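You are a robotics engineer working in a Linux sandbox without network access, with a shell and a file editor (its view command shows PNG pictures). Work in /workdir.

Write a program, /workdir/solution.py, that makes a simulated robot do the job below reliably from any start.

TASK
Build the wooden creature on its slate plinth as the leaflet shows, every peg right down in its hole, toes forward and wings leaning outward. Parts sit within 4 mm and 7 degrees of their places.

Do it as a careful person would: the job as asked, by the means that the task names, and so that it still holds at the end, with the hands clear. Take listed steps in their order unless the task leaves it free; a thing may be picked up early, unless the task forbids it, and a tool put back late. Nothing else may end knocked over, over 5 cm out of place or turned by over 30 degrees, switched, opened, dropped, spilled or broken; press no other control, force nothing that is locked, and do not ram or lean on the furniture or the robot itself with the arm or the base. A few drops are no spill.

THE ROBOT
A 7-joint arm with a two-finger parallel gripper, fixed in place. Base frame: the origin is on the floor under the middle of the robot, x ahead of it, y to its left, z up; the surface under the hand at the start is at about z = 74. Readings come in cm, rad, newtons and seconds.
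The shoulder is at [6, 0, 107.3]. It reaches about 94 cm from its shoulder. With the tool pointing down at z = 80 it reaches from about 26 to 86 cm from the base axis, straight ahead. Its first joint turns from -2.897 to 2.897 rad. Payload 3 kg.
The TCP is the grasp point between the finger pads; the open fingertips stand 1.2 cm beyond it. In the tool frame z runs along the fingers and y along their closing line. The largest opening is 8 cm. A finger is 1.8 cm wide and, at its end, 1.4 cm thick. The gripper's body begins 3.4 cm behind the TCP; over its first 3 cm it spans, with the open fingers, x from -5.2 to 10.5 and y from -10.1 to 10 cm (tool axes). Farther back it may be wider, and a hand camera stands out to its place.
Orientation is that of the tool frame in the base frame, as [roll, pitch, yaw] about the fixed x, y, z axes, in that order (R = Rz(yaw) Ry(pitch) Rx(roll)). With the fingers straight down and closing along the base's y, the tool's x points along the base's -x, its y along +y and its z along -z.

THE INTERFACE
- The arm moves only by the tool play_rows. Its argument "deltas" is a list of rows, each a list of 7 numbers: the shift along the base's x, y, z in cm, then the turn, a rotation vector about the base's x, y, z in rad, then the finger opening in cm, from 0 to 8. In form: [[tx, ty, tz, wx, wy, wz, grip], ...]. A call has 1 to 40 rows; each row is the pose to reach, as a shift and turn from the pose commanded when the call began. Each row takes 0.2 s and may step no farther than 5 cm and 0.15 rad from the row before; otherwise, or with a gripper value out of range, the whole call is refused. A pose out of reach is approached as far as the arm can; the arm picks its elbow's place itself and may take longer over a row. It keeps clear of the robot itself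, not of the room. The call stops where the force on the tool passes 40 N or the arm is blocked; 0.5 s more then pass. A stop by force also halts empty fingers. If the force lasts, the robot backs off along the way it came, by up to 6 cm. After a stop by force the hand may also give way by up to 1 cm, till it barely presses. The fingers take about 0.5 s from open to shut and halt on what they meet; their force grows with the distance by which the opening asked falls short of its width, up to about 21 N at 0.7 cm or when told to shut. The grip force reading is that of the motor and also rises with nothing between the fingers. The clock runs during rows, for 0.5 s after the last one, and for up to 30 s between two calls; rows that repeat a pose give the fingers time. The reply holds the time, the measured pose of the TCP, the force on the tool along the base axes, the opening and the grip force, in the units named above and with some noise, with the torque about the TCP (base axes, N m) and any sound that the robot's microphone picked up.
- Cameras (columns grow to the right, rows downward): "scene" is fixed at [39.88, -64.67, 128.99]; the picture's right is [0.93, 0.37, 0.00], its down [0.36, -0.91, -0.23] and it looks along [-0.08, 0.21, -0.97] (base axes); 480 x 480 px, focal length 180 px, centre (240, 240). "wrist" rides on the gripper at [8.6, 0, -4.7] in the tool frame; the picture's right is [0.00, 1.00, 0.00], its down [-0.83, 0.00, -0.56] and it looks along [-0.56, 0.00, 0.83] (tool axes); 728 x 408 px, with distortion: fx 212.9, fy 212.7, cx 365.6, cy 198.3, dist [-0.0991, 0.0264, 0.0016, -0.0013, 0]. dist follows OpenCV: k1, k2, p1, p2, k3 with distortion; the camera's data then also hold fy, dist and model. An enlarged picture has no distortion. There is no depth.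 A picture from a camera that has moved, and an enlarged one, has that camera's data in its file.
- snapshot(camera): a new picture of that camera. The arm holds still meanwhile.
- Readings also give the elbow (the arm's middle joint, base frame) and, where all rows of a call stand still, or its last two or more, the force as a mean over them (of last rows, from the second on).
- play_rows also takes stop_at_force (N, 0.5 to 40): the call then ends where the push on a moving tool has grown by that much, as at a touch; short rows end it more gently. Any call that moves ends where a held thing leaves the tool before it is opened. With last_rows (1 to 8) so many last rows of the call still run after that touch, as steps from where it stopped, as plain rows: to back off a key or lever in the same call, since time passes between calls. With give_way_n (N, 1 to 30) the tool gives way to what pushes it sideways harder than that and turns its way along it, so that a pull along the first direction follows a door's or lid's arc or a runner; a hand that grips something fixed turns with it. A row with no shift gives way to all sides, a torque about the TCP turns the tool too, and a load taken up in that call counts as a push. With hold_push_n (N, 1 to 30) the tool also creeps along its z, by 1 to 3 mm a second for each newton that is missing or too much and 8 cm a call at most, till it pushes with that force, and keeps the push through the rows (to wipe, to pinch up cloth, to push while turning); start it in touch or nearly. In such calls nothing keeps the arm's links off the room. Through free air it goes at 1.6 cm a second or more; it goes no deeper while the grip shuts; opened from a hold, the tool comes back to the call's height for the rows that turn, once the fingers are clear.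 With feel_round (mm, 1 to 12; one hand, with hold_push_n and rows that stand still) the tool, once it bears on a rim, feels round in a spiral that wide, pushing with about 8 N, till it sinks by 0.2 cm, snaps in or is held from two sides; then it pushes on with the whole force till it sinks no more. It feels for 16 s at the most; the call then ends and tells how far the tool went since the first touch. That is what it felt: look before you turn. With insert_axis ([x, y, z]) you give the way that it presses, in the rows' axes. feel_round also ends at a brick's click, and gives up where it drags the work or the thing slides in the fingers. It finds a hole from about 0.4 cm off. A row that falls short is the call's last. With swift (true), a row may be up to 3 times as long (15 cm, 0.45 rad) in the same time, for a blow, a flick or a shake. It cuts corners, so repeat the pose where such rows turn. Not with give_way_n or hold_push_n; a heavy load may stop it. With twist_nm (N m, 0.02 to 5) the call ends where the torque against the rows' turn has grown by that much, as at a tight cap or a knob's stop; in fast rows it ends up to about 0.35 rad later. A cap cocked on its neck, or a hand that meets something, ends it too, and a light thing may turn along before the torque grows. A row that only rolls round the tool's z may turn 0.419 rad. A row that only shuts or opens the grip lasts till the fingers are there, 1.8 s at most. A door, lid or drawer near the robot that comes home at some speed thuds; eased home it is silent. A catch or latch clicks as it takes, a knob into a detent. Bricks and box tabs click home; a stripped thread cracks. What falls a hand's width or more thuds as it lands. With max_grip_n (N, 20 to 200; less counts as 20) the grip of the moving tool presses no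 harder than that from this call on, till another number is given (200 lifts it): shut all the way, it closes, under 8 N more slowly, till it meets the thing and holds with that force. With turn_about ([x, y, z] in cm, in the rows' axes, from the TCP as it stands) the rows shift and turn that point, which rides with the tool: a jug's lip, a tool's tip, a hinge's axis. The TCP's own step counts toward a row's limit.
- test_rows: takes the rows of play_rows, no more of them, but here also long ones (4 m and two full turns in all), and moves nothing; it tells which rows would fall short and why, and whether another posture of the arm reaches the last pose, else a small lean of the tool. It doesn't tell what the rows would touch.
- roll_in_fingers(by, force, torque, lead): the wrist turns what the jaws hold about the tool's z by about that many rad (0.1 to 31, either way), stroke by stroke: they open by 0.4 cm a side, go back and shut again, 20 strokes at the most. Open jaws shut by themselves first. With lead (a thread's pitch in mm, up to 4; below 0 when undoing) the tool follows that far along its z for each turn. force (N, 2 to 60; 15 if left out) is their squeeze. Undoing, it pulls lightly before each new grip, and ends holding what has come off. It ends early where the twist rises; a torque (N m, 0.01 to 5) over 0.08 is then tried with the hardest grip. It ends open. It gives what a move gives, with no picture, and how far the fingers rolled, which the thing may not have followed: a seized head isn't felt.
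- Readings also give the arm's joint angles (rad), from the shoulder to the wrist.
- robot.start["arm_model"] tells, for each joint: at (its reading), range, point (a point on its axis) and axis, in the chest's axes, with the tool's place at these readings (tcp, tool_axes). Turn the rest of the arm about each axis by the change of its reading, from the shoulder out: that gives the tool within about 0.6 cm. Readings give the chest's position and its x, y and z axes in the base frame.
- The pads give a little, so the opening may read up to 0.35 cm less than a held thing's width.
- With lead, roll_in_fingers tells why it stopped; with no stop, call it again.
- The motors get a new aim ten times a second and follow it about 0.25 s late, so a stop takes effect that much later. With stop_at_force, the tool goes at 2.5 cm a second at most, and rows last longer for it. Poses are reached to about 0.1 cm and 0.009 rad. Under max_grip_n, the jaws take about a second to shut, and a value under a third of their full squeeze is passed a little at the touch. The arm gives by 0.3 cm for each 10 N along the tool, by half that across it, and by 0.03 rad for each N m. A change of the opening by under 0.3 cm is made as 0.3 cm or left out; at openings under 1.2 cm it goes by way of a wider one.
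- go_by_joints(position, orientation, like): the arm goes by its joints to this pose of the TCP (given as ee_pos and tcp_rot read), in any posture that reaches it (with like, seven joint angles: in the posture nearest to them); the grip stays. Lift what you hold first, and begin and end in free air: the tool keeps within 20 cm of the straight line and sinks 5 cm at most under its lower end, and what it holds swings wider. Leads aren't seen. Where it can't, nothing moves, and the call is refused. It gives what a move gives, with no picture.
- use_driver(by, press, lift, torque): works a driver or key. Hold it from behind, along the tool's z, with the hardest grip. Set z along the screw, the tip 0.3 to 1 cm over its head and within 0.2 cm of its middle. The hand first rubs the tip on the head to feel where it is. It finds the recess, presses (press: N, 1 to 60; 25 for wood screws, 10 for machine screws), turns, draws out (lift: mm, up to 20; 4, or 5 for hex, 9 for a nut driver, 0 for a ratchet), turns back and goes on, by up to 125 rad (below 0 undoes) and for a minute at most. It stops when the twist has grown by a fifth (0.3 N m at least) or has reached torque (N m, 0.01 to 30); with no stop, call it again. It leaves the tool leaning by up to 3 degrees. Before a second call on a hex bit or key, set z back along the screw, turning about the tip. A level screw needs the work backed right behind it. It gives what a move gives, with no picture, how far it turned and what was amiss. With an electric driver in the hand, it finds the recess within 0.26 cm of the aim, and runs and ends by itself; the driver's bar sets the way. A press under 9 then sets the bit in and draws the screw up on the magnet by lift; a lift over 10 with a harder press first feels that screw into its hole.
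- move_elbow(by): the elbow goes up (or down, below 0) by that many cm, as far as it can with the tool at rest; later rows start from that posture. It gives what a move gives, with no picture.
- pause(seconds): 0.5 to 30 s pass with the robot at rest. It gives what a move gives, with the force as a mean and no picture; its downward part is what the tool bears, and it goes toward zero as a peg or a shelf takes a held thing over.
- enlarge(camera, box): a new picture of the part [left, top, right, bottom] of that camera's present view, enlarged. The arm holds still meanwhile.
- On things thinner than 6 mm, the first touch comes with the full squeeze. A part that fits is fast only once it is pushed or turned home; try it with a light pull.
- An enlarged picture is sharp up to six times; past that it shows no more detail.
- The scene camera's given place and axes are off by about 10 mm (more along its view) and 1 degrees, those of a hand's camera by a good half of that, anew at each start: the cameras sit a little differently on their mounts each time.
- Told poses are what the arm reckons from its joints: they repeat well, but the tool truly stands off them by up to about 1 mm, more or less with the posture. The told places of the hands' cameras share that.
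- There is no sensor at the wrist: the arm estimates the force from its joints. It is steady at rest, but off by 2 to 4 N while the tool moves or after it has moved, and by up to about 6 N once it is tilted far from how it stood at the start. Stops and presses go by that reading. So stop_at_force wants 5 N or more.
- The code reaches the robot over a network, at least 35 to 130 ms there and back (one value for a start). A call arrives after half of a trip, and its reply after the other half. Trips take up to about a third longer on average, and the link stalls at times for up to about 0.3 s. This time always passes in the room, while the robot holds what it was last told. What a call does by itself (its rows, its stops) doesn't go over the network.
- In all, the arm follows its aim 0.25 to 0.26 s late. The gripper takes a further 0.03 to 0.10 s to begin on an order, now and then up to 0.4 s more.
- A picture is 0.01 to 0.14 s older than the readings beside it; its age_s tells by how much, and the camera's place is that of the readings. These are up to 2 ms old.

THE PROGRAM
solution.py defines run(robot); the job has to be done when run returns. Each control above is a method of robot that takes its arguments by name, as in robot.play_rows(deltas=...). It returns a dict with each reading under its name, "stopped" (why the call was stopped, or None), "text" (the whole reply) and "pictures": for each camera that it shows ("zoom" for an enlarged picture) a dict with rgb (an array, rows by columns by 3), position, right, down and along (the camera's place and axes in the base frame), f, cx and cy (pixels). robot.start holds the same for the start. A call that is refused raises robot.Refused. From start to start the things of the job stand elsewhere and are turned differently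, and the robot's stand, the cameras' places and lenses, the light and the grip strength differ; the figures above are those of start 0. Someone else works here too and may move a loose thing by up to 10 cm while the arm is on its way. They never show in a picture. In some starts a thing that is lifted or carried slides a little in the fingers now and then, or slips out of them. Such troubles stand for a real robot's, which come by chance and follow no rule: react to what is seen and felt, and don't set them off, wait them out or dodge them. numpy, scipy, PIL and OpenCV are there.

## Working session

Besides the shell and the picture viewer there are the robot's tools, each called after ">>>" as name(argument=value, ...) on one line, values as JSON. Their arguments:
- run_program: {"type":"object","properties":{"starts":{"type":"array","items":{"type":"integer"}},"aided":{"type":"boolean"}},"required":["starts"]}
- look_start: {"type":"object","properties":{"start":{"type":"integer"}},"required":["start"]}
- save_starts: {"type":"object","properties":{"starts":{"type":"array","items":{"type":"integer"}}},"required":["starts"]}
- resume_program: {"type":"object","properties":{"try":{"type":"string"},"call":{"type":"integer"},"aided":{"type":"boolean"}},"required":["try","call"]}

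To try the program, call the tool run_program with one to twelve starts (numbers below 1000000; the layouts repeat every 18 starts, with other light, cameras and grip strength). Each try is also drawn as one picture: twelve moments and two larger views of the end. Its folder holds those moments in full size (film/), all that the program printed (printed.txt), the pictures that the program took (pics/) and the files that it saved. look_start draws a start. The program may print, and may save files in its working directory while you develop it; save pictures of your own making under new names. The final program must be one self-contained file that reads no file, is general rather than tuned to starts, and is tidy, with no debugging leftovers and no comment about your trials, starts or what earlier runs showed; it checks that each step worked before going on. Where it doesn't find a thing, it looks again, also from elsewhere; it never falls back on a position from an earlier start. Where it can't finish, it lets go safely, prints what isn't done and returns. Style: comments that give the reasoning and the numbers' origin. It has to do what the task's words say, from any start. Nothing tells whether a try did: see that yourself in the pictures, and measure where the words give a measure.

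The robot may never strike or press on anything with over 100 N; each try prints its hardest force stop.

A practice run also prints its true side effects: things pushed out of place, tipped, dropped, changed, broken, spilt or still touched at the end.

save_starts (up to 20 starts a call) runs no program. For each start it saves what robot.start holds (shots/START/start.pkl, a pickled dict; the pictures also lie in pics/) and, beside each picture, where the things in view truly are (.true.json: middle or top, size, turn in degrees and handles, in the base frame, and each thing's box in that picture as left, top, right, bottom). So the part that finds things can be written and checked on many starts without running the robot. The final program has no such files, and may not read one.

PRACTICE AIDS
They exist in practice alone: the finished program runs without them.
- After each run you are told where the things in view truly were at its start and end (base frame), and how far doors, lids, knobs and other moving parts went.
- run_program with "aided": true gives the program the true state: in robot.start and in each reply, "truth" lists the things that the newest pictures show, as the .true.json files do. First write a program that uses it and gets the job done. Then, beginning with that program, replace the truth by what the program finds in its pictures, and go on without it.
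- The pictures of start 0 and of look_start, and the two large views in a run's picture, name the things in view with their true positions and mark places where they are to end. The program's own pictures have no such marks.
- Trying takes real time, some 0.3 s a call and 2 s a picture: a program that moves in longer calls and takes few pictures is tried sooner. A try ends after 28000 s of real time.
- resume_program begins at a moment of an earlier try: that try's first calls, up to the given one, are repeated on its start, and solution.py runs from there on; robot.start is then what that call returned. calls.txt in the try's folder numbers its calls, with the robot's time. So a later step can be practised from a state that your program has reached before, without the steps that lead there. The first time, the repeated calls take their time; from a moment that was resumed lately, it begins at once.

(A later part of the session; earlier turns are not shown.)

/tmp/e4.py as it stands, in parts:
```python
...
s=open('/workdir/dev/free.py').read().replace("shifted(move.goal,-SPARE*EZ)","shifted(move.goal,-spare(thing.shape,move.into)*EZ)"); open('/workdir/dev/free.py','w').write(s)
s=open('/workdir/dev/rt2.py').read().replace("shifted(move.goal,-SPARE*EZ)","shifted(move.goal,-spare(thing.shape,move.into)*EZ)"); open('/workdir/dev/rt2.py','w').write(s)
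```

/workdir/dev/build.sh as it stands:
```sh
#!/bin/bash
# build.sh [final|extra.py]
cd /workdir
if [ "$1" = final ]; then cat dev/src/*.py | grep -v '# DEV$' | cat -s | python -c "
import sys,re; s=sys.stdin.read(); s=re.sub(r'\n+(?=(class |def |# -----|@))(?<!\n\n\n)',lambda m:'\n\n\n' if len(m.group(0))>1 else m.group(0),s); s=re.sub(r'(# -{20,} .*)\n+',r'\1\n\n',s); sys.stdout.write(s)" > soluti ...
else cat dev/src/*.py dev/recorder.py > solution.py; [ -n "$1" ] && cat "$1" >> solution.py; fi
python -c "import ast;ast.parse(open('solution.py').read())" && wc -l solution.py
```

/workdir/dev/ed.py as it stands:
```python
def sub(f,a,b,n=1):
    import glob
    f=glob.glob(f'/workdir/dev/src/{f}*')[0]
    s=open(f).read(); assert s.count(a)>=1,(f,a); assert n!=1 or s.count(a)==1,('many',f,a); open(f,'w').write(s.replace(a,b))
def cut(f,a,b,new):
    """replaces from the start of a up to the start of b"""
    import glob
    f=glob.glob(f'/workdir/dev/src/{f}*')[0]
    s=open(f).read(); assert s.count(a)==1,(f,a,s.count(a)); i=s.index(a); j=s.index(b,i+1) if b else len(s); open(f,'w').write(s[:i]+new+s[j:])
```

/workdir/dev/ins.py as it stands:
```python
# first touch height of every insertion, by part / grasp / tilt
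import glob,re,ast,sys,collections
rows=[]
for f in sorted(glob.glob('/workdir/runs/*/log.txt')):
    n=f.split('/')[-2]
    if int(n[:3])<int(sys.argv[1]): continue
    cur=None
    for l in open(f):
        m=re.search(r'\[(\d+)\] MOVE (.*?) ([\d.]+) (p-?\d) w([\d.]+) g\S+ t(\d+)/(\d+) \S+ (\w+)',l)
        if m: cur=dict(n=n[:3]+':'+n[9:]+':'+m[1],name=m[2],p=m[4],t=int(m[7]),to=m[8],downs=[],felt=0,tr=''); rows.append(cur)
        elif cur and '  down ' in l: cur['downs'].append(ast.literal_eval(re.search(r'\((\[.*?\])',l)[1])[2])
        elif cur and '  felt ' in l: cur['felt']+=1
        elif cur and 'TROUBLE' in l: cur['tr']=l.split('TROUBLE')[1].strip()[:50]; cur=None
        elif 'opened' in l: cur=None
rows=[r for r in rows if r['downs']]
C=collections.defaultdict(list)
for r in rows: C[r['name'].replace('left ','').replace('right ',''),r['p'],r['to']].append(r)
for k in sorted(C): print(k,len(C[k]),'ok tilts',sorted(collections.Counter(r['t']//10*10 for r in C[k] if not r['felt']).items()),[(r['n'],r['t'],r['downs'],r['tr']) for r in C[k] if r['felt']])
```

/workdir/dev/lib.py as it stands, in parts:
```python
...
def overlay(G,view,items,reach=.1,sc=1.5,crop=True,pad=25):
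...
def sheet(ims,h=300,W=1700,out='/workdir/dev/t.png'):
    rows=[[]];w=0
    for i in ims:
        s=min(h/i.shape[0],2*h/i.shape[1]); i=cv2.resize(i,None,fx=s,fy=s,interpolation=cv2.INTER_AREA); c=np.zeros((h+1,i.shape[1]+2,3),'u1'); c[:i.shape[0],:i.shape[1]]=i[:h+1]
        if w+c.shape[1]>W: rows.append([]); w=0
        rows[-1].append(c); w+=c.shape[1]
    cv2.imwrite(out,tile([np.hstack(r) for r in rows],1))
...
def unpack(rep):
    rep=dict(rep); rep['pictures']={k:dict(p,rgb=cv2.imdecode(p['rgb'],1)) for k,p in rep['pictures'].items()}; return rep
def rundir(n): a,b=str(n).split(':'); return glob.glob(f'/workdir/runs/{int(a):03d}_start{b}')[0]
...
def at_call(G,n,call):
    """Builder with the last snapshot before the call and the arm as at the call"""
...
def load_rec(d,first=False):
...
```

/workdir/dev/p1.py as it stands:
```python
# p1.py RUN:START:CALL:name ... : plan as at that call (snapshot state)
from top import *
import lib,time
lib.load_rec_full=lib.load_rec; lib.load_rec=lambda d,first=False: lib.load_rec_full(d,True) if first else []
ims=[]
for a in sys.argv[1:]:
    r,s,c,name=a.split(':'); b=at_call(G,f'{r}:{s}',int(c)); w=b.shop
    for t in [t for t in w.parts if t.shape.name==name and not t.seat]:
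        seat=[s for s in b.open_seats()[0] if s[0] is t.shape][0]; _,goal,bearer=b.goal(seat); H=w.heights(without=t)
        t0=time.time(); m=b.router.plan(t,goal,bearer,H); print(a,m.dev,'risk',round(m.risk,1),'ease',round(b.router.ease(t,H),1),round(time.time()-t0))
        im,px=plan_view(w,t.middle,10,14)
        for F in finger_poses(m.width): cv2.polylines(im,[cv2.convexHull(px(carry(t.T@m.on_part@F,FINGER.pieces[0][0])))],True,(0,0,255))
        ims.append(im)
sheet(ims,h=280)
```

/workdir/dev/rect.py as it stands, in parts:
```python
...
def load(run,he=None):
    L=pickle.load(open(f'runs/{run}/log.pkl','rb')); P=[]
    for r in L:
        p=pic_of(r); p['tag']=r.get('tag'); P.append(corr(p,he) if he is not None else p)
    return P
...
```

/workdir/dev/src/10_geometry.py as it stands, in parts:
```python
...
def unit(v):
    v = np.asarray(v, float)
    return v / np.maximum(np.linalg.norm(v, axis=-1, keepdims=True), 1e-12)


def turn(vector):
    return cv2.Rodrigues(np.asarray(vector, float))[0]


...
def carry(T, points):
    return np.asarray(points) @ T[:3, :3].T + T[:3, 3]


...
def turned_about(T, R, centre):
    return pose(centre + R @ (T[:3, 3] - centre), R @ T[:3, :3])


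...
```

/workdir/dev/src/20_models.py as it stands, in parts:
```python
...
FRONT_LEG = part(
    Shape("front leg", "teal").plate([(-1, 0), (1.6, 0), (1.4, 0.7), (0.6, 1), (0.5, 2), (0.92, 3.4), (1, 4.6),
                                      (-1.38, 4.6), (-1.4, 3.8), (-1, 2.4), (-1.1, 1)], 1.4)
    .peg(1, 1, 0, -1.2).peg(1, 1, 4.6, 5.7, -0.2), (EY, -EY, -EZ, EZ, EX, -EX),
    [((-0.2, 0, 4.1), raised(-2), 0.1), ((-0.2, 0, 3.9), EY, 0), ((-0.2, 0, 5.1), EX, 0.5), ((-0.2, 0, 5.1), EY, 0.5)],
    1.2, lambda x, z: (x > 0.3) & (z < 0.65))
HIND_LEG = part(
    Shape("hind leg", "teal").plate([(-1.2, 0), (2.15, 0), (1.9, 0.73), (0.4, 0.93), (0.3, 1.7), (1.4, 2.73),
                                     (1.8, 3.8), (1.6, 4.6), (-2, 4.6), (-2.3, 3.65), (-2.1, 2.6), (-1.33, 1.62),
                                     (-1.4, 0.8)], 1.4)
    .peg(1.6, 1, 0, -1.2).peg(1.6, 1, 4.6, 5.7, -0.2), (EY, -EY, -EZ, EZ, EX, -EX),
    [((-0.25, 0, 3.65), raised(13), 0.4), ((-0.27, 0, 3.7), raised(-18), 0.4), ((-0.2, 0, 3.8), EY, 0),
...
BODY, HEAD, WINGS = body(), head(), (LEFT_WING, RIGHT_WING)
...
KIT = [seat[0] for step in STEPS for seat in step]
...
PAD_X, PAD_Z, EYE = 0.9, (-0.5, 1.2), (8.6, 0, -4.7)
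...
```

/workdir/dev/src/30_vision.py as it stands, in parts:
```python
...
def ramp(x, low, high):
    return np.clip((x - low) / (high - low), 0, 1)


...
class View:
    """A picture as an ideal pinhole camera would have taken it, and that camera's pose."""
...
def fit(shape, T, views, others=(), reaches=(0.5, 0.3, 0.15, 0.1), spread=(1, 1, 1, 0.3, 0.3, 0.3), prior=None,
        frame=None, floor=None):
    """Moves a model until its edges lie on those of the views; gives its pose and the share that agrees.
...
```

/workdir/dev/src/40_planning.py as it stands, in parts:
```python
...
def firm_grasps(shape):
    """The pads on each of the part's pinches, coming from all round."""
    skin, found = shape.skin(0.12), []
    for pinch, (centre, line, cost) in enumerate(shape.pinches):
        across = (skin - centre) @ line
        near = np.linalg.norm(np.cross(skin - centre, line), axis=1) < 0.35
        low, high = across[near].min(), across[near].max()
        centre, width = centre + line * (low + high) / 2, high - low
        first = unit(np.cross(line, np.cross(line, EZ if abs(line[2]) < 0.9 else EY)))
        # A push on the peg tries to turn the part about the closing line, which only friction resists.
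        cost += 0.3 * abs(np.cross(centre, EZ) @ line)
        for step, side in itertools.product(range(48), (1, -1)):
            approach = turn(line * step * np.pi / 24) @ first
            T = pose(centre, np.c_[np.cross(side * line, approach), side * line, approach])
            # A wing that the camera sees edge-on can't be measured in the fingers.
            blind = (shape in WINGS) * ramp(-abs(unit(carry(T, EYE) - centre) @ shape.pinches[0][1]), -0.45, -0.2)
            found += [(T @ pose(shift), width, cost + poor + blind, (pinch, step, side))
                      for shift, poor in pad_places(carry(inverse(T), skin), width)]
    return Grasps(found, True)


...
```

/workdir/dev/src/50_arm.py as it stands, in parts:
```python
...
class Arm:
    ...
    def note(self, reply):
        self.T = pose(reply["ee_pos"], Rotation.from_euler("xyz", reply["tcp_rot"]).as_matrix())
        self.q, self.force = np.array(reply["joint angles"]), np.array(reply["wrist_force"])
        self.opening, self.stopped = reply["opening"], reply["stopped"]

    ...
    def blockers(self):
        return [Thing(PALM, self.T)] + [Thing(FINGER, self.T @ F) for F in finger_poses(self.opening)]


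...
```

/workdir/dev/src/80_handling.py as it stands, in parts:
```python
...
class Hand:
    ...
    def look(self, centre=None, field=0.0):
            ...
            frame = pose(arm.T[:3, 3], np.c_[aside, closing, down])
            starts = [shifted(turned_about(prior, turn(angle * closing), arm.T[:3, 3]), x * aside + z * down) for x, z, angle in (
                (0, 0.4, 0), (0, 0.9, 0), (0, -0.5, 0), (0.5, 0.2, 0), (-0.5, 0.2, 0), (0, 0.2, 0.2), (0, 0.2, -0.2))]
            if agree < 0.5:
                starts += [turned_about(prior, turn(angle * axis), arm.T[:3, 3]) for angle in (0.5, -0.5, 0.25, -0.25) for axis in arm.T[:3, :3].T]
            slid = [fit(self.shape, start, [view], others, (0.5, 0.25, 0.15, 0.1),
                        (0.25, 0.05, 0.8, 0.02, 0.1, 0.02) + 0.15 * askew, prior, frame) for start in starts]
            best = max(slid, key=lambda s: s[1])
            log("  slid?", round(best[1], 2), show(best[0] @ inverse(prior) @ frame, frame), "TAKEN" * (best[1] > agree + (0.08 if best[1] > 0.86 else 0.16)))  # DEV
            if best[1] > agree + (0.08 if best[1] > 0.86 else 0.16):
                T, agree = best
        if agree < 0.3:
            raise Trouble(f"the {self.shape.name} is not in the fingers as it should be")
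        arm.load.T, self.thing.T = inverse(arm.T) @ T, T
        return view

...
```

View /workdir/runs/038_start82/film.png

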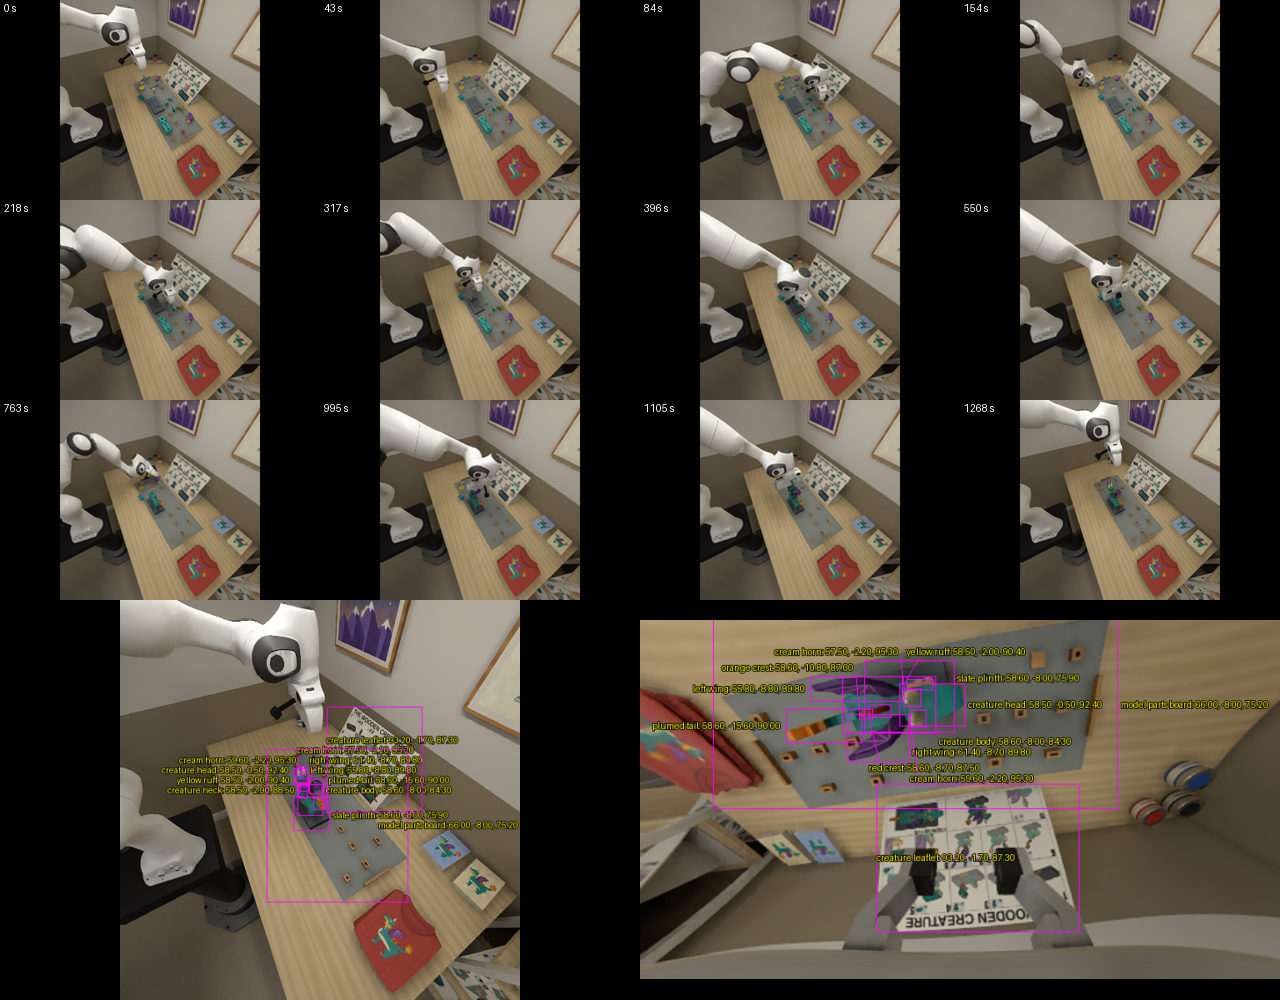

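```bash
cd /workdir && ls runs/038_start82/film | head -20; python - <<'E'
import cv2,glob,numpy as np
f=sorted(glob.glob('/workdir/runs/038_start82/film/*')); ims=[cv2.imread(x) for x in f]; ims=[i for i in ims if i.shape==ims[0].shape]; a,b=ims[0],ims[11]; print(a.shape,len(ims))
d=np.uint8(np.clip(np.abs(a.astype(int)-b)*3,0,255)); cv2.imwrite('/workdir/dev/t.png',cv2.resize(np.hstack([a,b,d]),None,fx=500/a.shape[0],fy=500/a.shape[0]))
E
cd dev; sed -n '/^\[19[0-9]\]/,/^\[221\]/p' ../runs/038_start77/log.txt | grep -v elbow | cut -c1-170 | head -30; grep -B22 "^\[211\] TROUBLE" ../runs/037_start52/log.txt | grep -v elbow | cut -c1-170;  grep -B14 "^\[696\] TROUBLE" ../runs/038_start74/log.txt | grep -v elbow | cut -c1-170; cd ..; python dev/ins.py 32 | tail -30
```

```text
00_0s.png
01_43s.png
02_84s.png
03_154s.png
04_218s.png
05_317s.png
06_396s.png
07_550s.png
08_763s.png
09_995s.png
10_1105s.png
11_1268s.png
(400, 640, 3) 12
[193]   before grasp 0.86 ([-0.01, 0.03, 0.01], [0.004, 0.007, -0.002])
[196]   at grasp ([0.01, -0.01, 0.01], [-0.001, 0.002, 0.0]) [-0.8  1.8 -0.6]
[197]   shut 2.29 2.37 [-0.9  1.8 -0.6]
[199]   in hand 0.75 ([-0.01, 0.01, 0.01], [-0.002, 0.004, 0.001]) 2.29
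[199]   slid? 0.81 ([-0.15, 0.01, 0.05], [0.0, 0.089, 0.0]) 
[205]   in hand 0.64 ([0.01, -0.02, 0.03], [0.001, 0.007, -0.003]) 2.29
[205]   slid? 0.83 ([0.08, -0.01, 0.18], [-0.003, 0.088, -0.008]) TAKEN
[205]   bearer 0.73 ([-0.0, -0.01, 0.0], [0.0, 0.0, 0.0])
[207]   over hole ([0.01, -0.01, 1.47], [-0.001, -0.003, 0.001]) [ 0.6 -0.6  1.4]
[208]   down ([-0.01, 0.01, 1.16], [0.001, -0.003, 0.001]) [ 0.1 -0.6  2.3] stopped in row 9: the force on
[209]   felt ([0.02, -0.23, 0.48], [-0.002, -0.004, 0.001]) [-0.6 -0.3  9.5] 
[210]   in hand 0.49 ([0.02, -0.02, 0.01], [0.002, 0.0, -0.004]) 2.26
[210]   slid? 0.92 ([0.01, 0.0, -0.72], [0.005, 0.002, -0.002]) TAKEN
[210]   seen ([0.02, -0.21, 1.2], [0.0, 0.001, 0.002])
[213]   in hand 0.93 ([0.02, 0.01, -0.0], [0.002, -0.002, 0.003]) 2.26
[213]   bearer: hidden
[218]   over hole ([-0.05, -0.04, 1.46], [-0.007, 0.001, -0.004]) [-0.6 -1.6 -0.2]
[219]   down ([-0.07, -0.05, 1.22], [-0.005, -0.0, -0.006]) [-0.7 -0.7  0.8] stopped in row 9: the force on
[220]   felt ([-0.1, 0.41, -0.17], [0.013, -0.023, -0.006]) [ 0.  -0.2  1.3] stopped in row 2: it sank and bears again, or is held from two sides; the commanded pose is n
[220] TROUBLE the front leg slipped out of the fingers
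[229]   slid [(0.86, [-0.1, 0.02], -0.001), (0.84, [-0.11, 0.02], -0.0), (0.35, [-0.12, 2.82], 0.004), (0.15, [0.15, 2.29], -0.186), (0.21, [-7.33, 0.06], -0.048)]
[229] FOLLOW plinth 0.11
[229]   slid [(0.8, [-0.07, 0.03], 0.0), (0.8, [-0.07, 0.03], 0.0), (0.17, [-0.45, -2.13], 0.072), (0.41, [5.66, 0.06], 0.001), (0.37, [3.95, 0.07], 0.001)]
[229] FOLLOW board 0.14
[236] searched, lacking []
[247] review front leg 0.96 ([0.02, 0.01, 0.01], [0.004, -0.006, -0.004])
[258] inspect [65.6 16.  78.7] 3 [('front leg', 0.89)]
[258]   moved by ([-0.61, 0.16, 0.03], [-0.071, 0.051, -3.124]) [64.93 16.1  78.67]
[258] MOVE front leg 3.1 p0 w2.4 g0.3 t16/8 c0.1/0.1 plinth
[262]   before grasp 0.93 ([0.01, 0.04, -0.02], [0.005, 0.001, -0.005])
[164]     bend 0
[166]   in hand 0.97 ([0.04, 0.02, 0.04], [-0.002, 0.007, 0.003]) 2.34
[167]   laid ([-0.0, -0.09, 0.02], [-0.001, -0.001, 0.0]) [ 0.6 -0.2 -1.3] 
[168]   opened 4.06 [ 0.   0.1 -1.4]
[182] inspect [  5.2 -49.   74.7] 3 [('front leg', 0.89)]
[182]   moved by ([0.03, 0.06, -0.01], [0.004, -0.01, -0.006]) [  5.18 -49.03  74.65]
[182] MOVE front leg 5.6 p0 w2.4 g0.9 t52/38 c1.5/0.7 plinth
[188]   before grasp 0.99 ([0.03, -0.03, -0.09], [-0.006, 0.005, 0.003])
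[194]   at grasp ([0.02, 0.01, -0.03], [-0.002, 0.007, 0.001]) [ 0.1 -2.6 -1.1]
[195]   shut 2.31 2.37 [ 0.  -2.6 -0.9]
[197]   in hand 0.96 ([0.07, -0.05, 0.02], [0.007, 0.006, 0.0]) 2.31
[198]     by way out
[201]     by joints
[202]     bend 0
[204]   in hand: hidden
[204]   bearer 0.96 ([0.03, 0.03, -0.0], [0.001, 0.002, 0.001])
[209]   over hole ([0.04, -0.01, 1.48], [0.002, 0.004, 0.006]) [-3.2 -1.   1.3]
[210]   down ([0.02, -0.1, 0.68], [0.002, 0.003, 0.005]) [-2.2 -0.7  2.9] stopped in row 15: the force o
[211]   felt ([0.25, 0.06, 0.04], [0.001, 0.007, -0.004]) [-3.5 -0.5  2.7] stopped in row 2: the held thing left the tool; the commanded pose is now the measured one
[211] TROUBLE the front leg slipped out of the fingers
[657]   slid? 0.94 ([-0.19, 0.0, 0.05], [0.0, 0.066, 0.004]) 
[657]   seen ([-0.01, -0.04, 0.04], [0.004, 0.003, 0.001])
[658]   opened 2.72 [-0.5 -0.4 -2.4]
[669] SEAT neck 3 0.9 ([-0.03, -0.02, 0.04], [0.005, 0.003, 0.01])
[682] inspect [ 79.9 -12.1  74.6] 3 [('left wing', 0.96), ('right wing', 0.7)]
[682]   moved by ([0.16, -0.03, 0.0], [-0.005, -0.007, 0.003]) [ 80.07 -12.1   74.66]
[682] MOVE left wing 14.9 p-1 w4.7 g1.9 t0/0 c0.4/0.2 table
[689]   before grasp 0.99 ([0.01, -0.01, 0.05], [-0.005, -0.003, -0.004])
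[694]   at grasp ([0.02, -0.02, -0.01], [0.004, 0.008, -0.002]) [-0.2 -0.5 -1.9]
[695]   shut 4.35 4.68 [-1.1  2.5  6.1]
[696] TROUBLE the left wing slipped out of the fingers
('body', 'p0', 'plinth') 24 ok tilts [(0, 24)] []
('front leg', 'p-1', 'holder') 2 ok tilts [(40, 2)] []
('front leg', 'p0', 'holder') 22 ok tilts [(40, 3), (60, 14)] [('032:19:68', 60, [1.17, 1.19], 'the front leg slipped out of the fingers'), ('033:41:66', 60, [1.05], ''), ('033:53:189', 60, [1.21, 1.22], 'the front leg slipped out of the fingers'), ('037:52:65', 60, [0.16], ''), ('038:77:189', 60, [1.16, 1.22], 'the front leg slipped out of the fingers')]
('front leg', 'p0', 'plinth') 37 ok tilts [(0, 10), (30, 6), (40, 15), (50, 2), (60, 3)] [('037:52:182', 38, [0.68], 'the front leg slipped out of the fingers')]
('front leg', 'p1', 'plinth') 11 ok tilts [(0, 10)] [('037:53:109', 0, [1.04], '')]
('front leg', 'p3', 'plinth') 1 ok tilts [(60, 1)] []
('head', 'p0', 'neck') 17 ok tilts [(0, 7), (10, 4), (20, 1), (30, 4), (50, 1)] []
('head', 'p2', 'neck') 1 ok tilts [(0, 1)] []
('hind leg', 'p-1', 'holder') 1 ok tilts [] [('032:19:433', 62, [1.21], '')]
('hind leg', 'p0', 'plinth') 22 ok tilts [(10, 16), (20, 2)] [('033:41:308', 15, [1.04], ''), ('033:53:420', 15, [0.5], ''), ('038:72:274', 15, [1.02], ''), ('038:82:289', 15, [1.02], '')]
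('hind leg', 'p2', 'plinth') 23 ok tilts [(0, 21), (10, 1)] [('033:44:310', 15, [0.98], '')]
('hind leg', 'p3', 'plinth') 2 ok tilts [(0, 2)] []
('hind leg', 'p4', 'plinth') 1 ok tilts [] [('032:34:324', 0, [0.98], '')]
('horn', 'p0', 'head') 34 ok tilts [(60, 3), (70, 11), (80, 11), (90, 7)] [('032:35:1102', 37, [0.29], ''), ('037:37:1000', 37, [0.3], '')]
('neck', 'p0', 'body') 21 ok tilts [(0, 2), (40, 5), (50, 10), (60, 4)] []
('neck', 'p3', 'body') 2 ok tilts [(50, 2)] []
('orange crest', 'p-1', 'holder') 1 ok tilts [(40, 1)] []
('orange crest', 'p0', 'body') 23 ok tilts [(0, 23)] []
('red crest', 'p0', 'body') 23 ok tilts [(0, 22)] [('038:74:320', 0, [1.71], '')]
('ruff', 'p0', 'neck') 17 ok tilts [(0, 17)] []
('ruff', 'p1', 'neck') 1 ok tilts [(0, 1)] []
('tail', 'p0', 'body') 23 ok tilts [(10, 23)] []
('wing', 'p-1', 'holder') 10 ok tilts [(30, 2), (40, 3), (50, 2), (60, 1)] [('032:42:519', 50, [1.63], ''), ('033:44:637', 42, [0.9], '')]
('wing', 'p0', 'body') 13 ok tilts [(10, 4), (20, 5), (30, 3)] [('038:77:815', 27, [1.81], '')]
('wing', 'p1', 'body') 14 ok tilts [(10, 3), (20, 7), (30, 1), (40, 2)] [('037:60:640', 40, [1.62], '')]
('wing', 'p3', 'body') 15 ok tilts [(40, 2), (50, 9), (60, 1)] [('032:35:853', 52, [1.72, 0.01], ''), ('033:44:767', 45, [1.79, 0.02], ''), ('038:74:875', 53, [1.67, 0.05], '')]
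('wing', 'p3', 'holder') 18 ok tilts [(30, 12), (70, 2)] [('032:28:575', 31, [1.61], ''), ('037:53:751', 45, [1.58], ''), ('038:70:800', 24, [1.6], ''), ('038:82:724', 31, [0.98], '')]
```

View /workdir/dev/t.png

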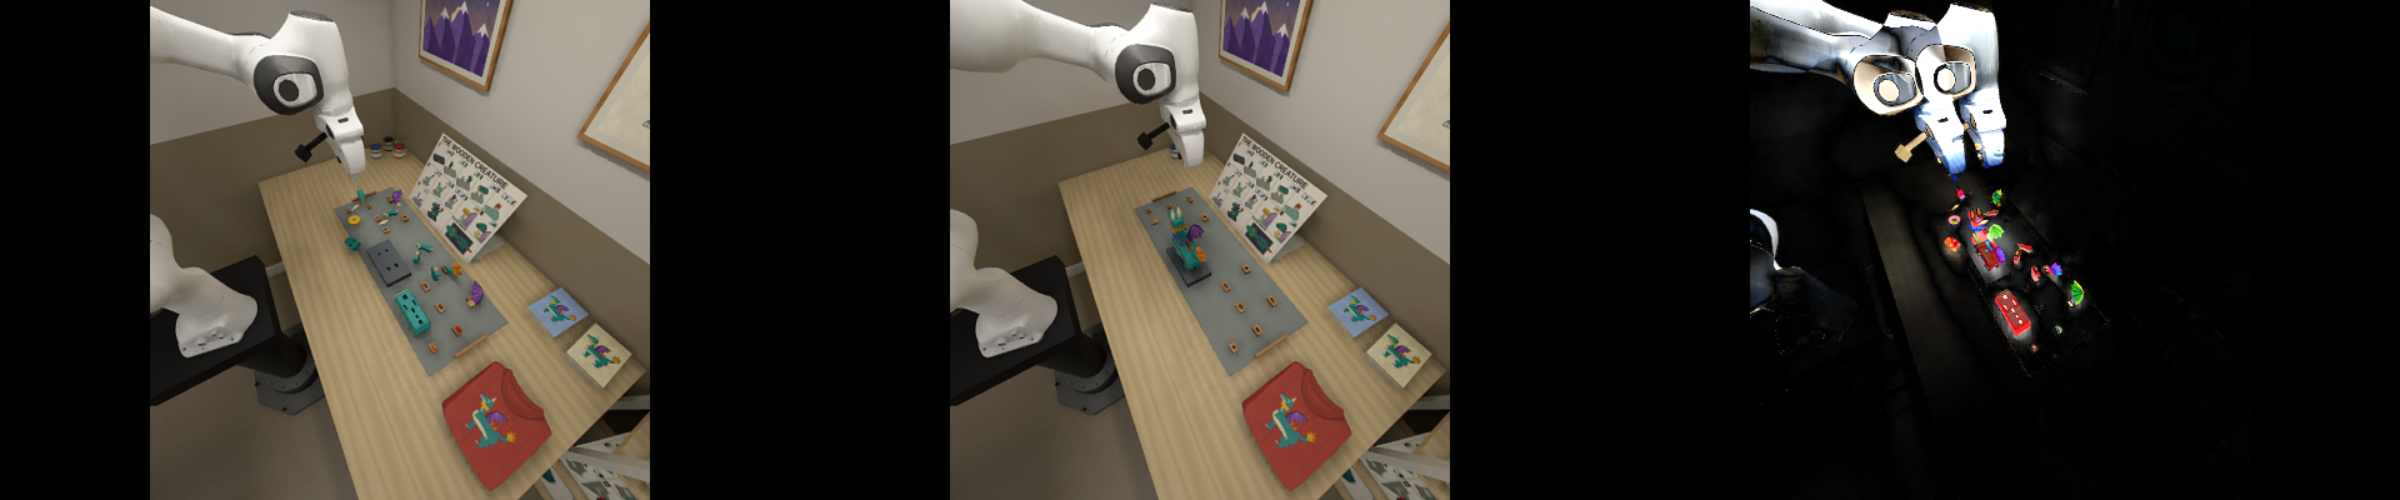

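```bash
cd /workdir/dev && cat > i1.py <<'E'
# i1.py RUN:START grasp_call pic_call... : overlay of nominal in-hand pose
from top import *
n=sys.argv[1]; d=rundir(n); L=load_rec(d); g=min(pickle.load(open(d+'/grasps.pkl','rb')),key=lambda g:abs(g[0]-int(sys.argv[2]))); print(g[:3]); ims=[]
b=at_call(G,n,g[0]); w=b.shop; S={s.name:s for s in KIT}[g[1]]
for c in map(int,sys.argv[3:]):
    r=next(x[2] for x in L[c::-1] if not isinstance(x[2],str) and x[2].get('ee_pos') is not None and x[0]!='test_rows'); w.arm.note(r)
    v=View(unpack(L[c][2])['pictures']['zoom'],w.camera.mount,w.camera.grey,w.arm.blockers()); T=w.arm.T@g[3]
    T,a=fit(S,T,[v],[],(0.25,.15,.1),(0.1,0.04,0.1,0.015,0.025,0.015),frame=w.arm.T)
    T2,a2=fit(S,turned_about(T,turn(.09*w.arm.T[:3,1]),w.arm.T[:3,3]),[v],[],(0.25,.15,.1),(0.3,0.04,0.3,0.015,0.025,0.015),frame=w.arm.T); print(a,a2)
    ims+=[overlay(G,v,[(S,X)]) for X in (T,T2)]
sheet(ims,h=420)
E
sed -n 16,27p lib.py; python i1.py 38:77 197 198 204
```

```text
def overlay(G,view,items,reach=.1,sc=1.5,crop=True,pad=25):
    im=np.clip(cv2.resize(view.rgb,None,fx=sc,fy=sc)*1.3,0,255).astype('u1')[...,::-1].copy(); U=[]
    for shape,T in items:
        k,at,found,n,w=G['match_edges'](view,shape,T,reach); u=view.project(G['carry'](T,at))[0]; U.append(u)
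        for a,b,ww in zip(u,found,w):
            ok=ww>.3 and np.linalg.norm(a-b)*view.project(T[:3,3])[1]/view.f<.06
            cv2.circle(im,tuple(((a+.5)*sc*16-8).astype(int)),20,(0,255,0) if ok else (0,0,255),-1,cv2.LINE_AA,4)
    U=np.vstack(U)
    if crop and len(U):
        a=np.maximum((U.min(0)*sc-pad).astype(int),0); b=(U.max(0)*sc+pad).astype(int); im=im[a[1]:b[1],a[0]:b[0]]
    return im
def sheet(ims,h=300,W=1700,out='/workdir/dev/t.png'):
(197, 'front leg', '7.7 p0 w2.4 g0.9 t30/60 c0.5/0.8 holder')
0.7446808510638298 0.8076923076923077
0.648936170212766 0.8279569892473119
```

View /workdir/dev/t.png

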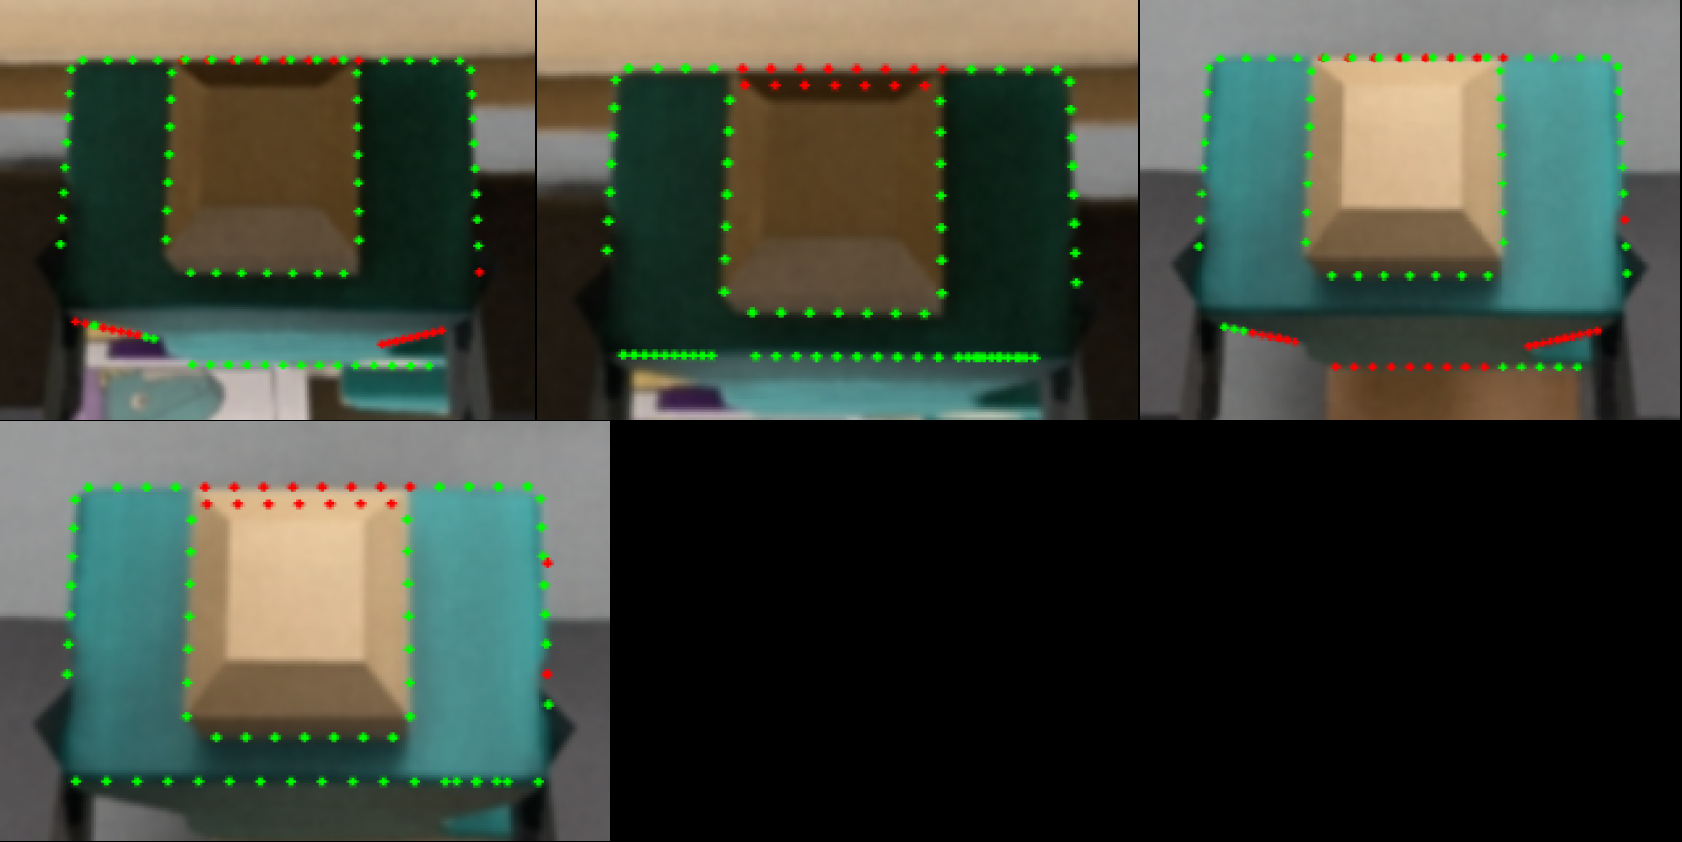

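```bash
cd /workdir && grep -h -B1 "TAKEN" runs/03[2378]_start*/log.txt | grep -v "^--" | paste - - | sed -E 's/.*in hand ([0-9.]+) .*slid\? ([0-9.]+) (.*) TAKEN/\2 \1 \3/' | sort -n | awk '$1<0.92 || $2>0.7'
```

```text
0.77 0.35 ([0.31, -0.02, 0.55], [0.001, 0.015, -0.003])
0.79 0.61 ([0.14, -0.0, -0.2], [0.002, 0.137, -0.0])
0.83 0.64 ([0.08, -0.01, 0.18], [-0.003, 0.088, -0.008])
0.84 0.18 ([0.74, -0.04, -0.01], [0.046, 0.018, 0.233])
0.85 0.69 ([-0.16, 0.06, -0.08], [0.011, 0.056, -0.011])
0.86 0.34 ([-0.11, -0.03, 0.05], [0.034, -0.345, -0.017])
0.86 0.58 ([-0.01, 0.02, 0.36], [0.018, 0.034, -0.011])
0.87 0.72 ([-0.01, -0.0, -0.04], [0.002, -0.02, 0.002])
0.88 0.72 ([0.24, 0.0, -0.16], [-0.008, -0.02, -0.0])
0.9 0.75 ([0.01, 0.01, 0.11], [0.005, 0.068, -0.001])
0.91 0.23 ([0.12, -0.04, -0.6], [-0.001, 0.013, -0.007])
0.91 0.34 ([0.16, -0.04, -0.35], [-0.005, 0.022, -0.005])
0.91 0.72 ([0.04, -0.01, 0.02], [-0.015, 0.011, -0.004])
0.91 0.76 ([0.05, -0.01, 0.08], [-0.003, -0.04, 0.001])
0.91 0.81 ([-0.03, -0.04, -0.12], [0.015, 0.096, -0.036])
0.92 0.81 ([0.07, -0.04, 0.19], [-0.011, -0.057, 0.003])
0.93 0.72 ([0.01, 0.01, -0.15], [-0.002, 0.005, 0.003])
0.93 0.83 ([0.07, -0.06, -0.05], [0.03, 0.017, -0.008])
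0.94 0.81 ([-0.24, 0.0, -0.25], [0.005, 0.019, -0.007])
0.95 0.85 ([-0.06, -0.01, 0.17], [-0.004, -0.044, -0.002])
0.95 0.85 ([0.0, -0.02, 0.04], [-0.011, 0.011, -0.001])
0.96 0.76 ([0.02, -0.02, -0.1], [0.011, 0.001, -0.001])
0.97 0.83 ([-0.0, 0.0, 0.38], [0.008, 0.022, -0.004])
0.97 0.83 ([-0.09, 0.01, 0.27], [-0.009, 0.013, 0.002])
0.98 0.85 ([-0.04, -0.01, 0.38], [0.003, 0.009, -0.0])
0.99 0.84 ([0.15, 0.13, 0.15], [-0.032, -0.09, 0.106])
1.0 0.83 ([-0.01, 0.01, -0.02], [0.002, 0.026, -0.011])
```

```bash
cd /workdir/dev && cat > /tmp/e.py <<'E'
from ed import *
sub('40','''            # A wing that the camera sees edge-on can't be measured in the fingers.
            blind = (shape in WINGS) * ramp(-abs(unit(carry(T, EYE) - centre) @ shape.pinches[0][1]), -0.45, -0.2)
''','''            # A wing that the camera sees edge-on, or a leg end-on, can't be measured in the fingers.
            sight = unit(carry(T, EYE) - centre)
            blind = ((shape in WINGS) * ramp(-abs(sight @ shape.pinches[0][1]), -0.45, -0.2)
                     + (shape in (FRONT_LEG, HIND_LEG)) * ramp(sight[2], 0.965, 0.995))
''')
sub('80','''            if best[1] > agree + (0.08 if best[1] > 0.86 else 0.16):
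''','''            if best[1] > agree + (0.08 if best[1] > 0.86 else 0.25):        # of many fits, one is a little better by chance
''')
sub('80','''"TAKEN" * (best[1] > agree + (0.08 if best[1] > 0.86 else 0.16))''','''"TAKEN" * (best[1] > agree + (0.08 if best[1] > 0.86 else 0.25))''')
E
PYTHONPATH=. python /tmp/e.py; export OMP_NUM_THREADS=1; python p1.py "38:77:189:front leg" "37:52:65:front leg"; cd ..; dev/build.sh
```

```text
38:77:189:front leg 12.4 p0 w2.4 g0.8 t15/15 c0.2/0.3 table risk 1.0 ease 1.0 9
37:52:65:front leg 9.2 p-1 w2.5 g1.1 t0/1 c0.1/0.1 table risk 1.2 ease 1.2 10
37:52:65:front leg 8.7 p0 w2.4 g1.7 t23/68 c0.5/1.0 holder risk 2.2 ease 0.9 3
2660 solution.py
```

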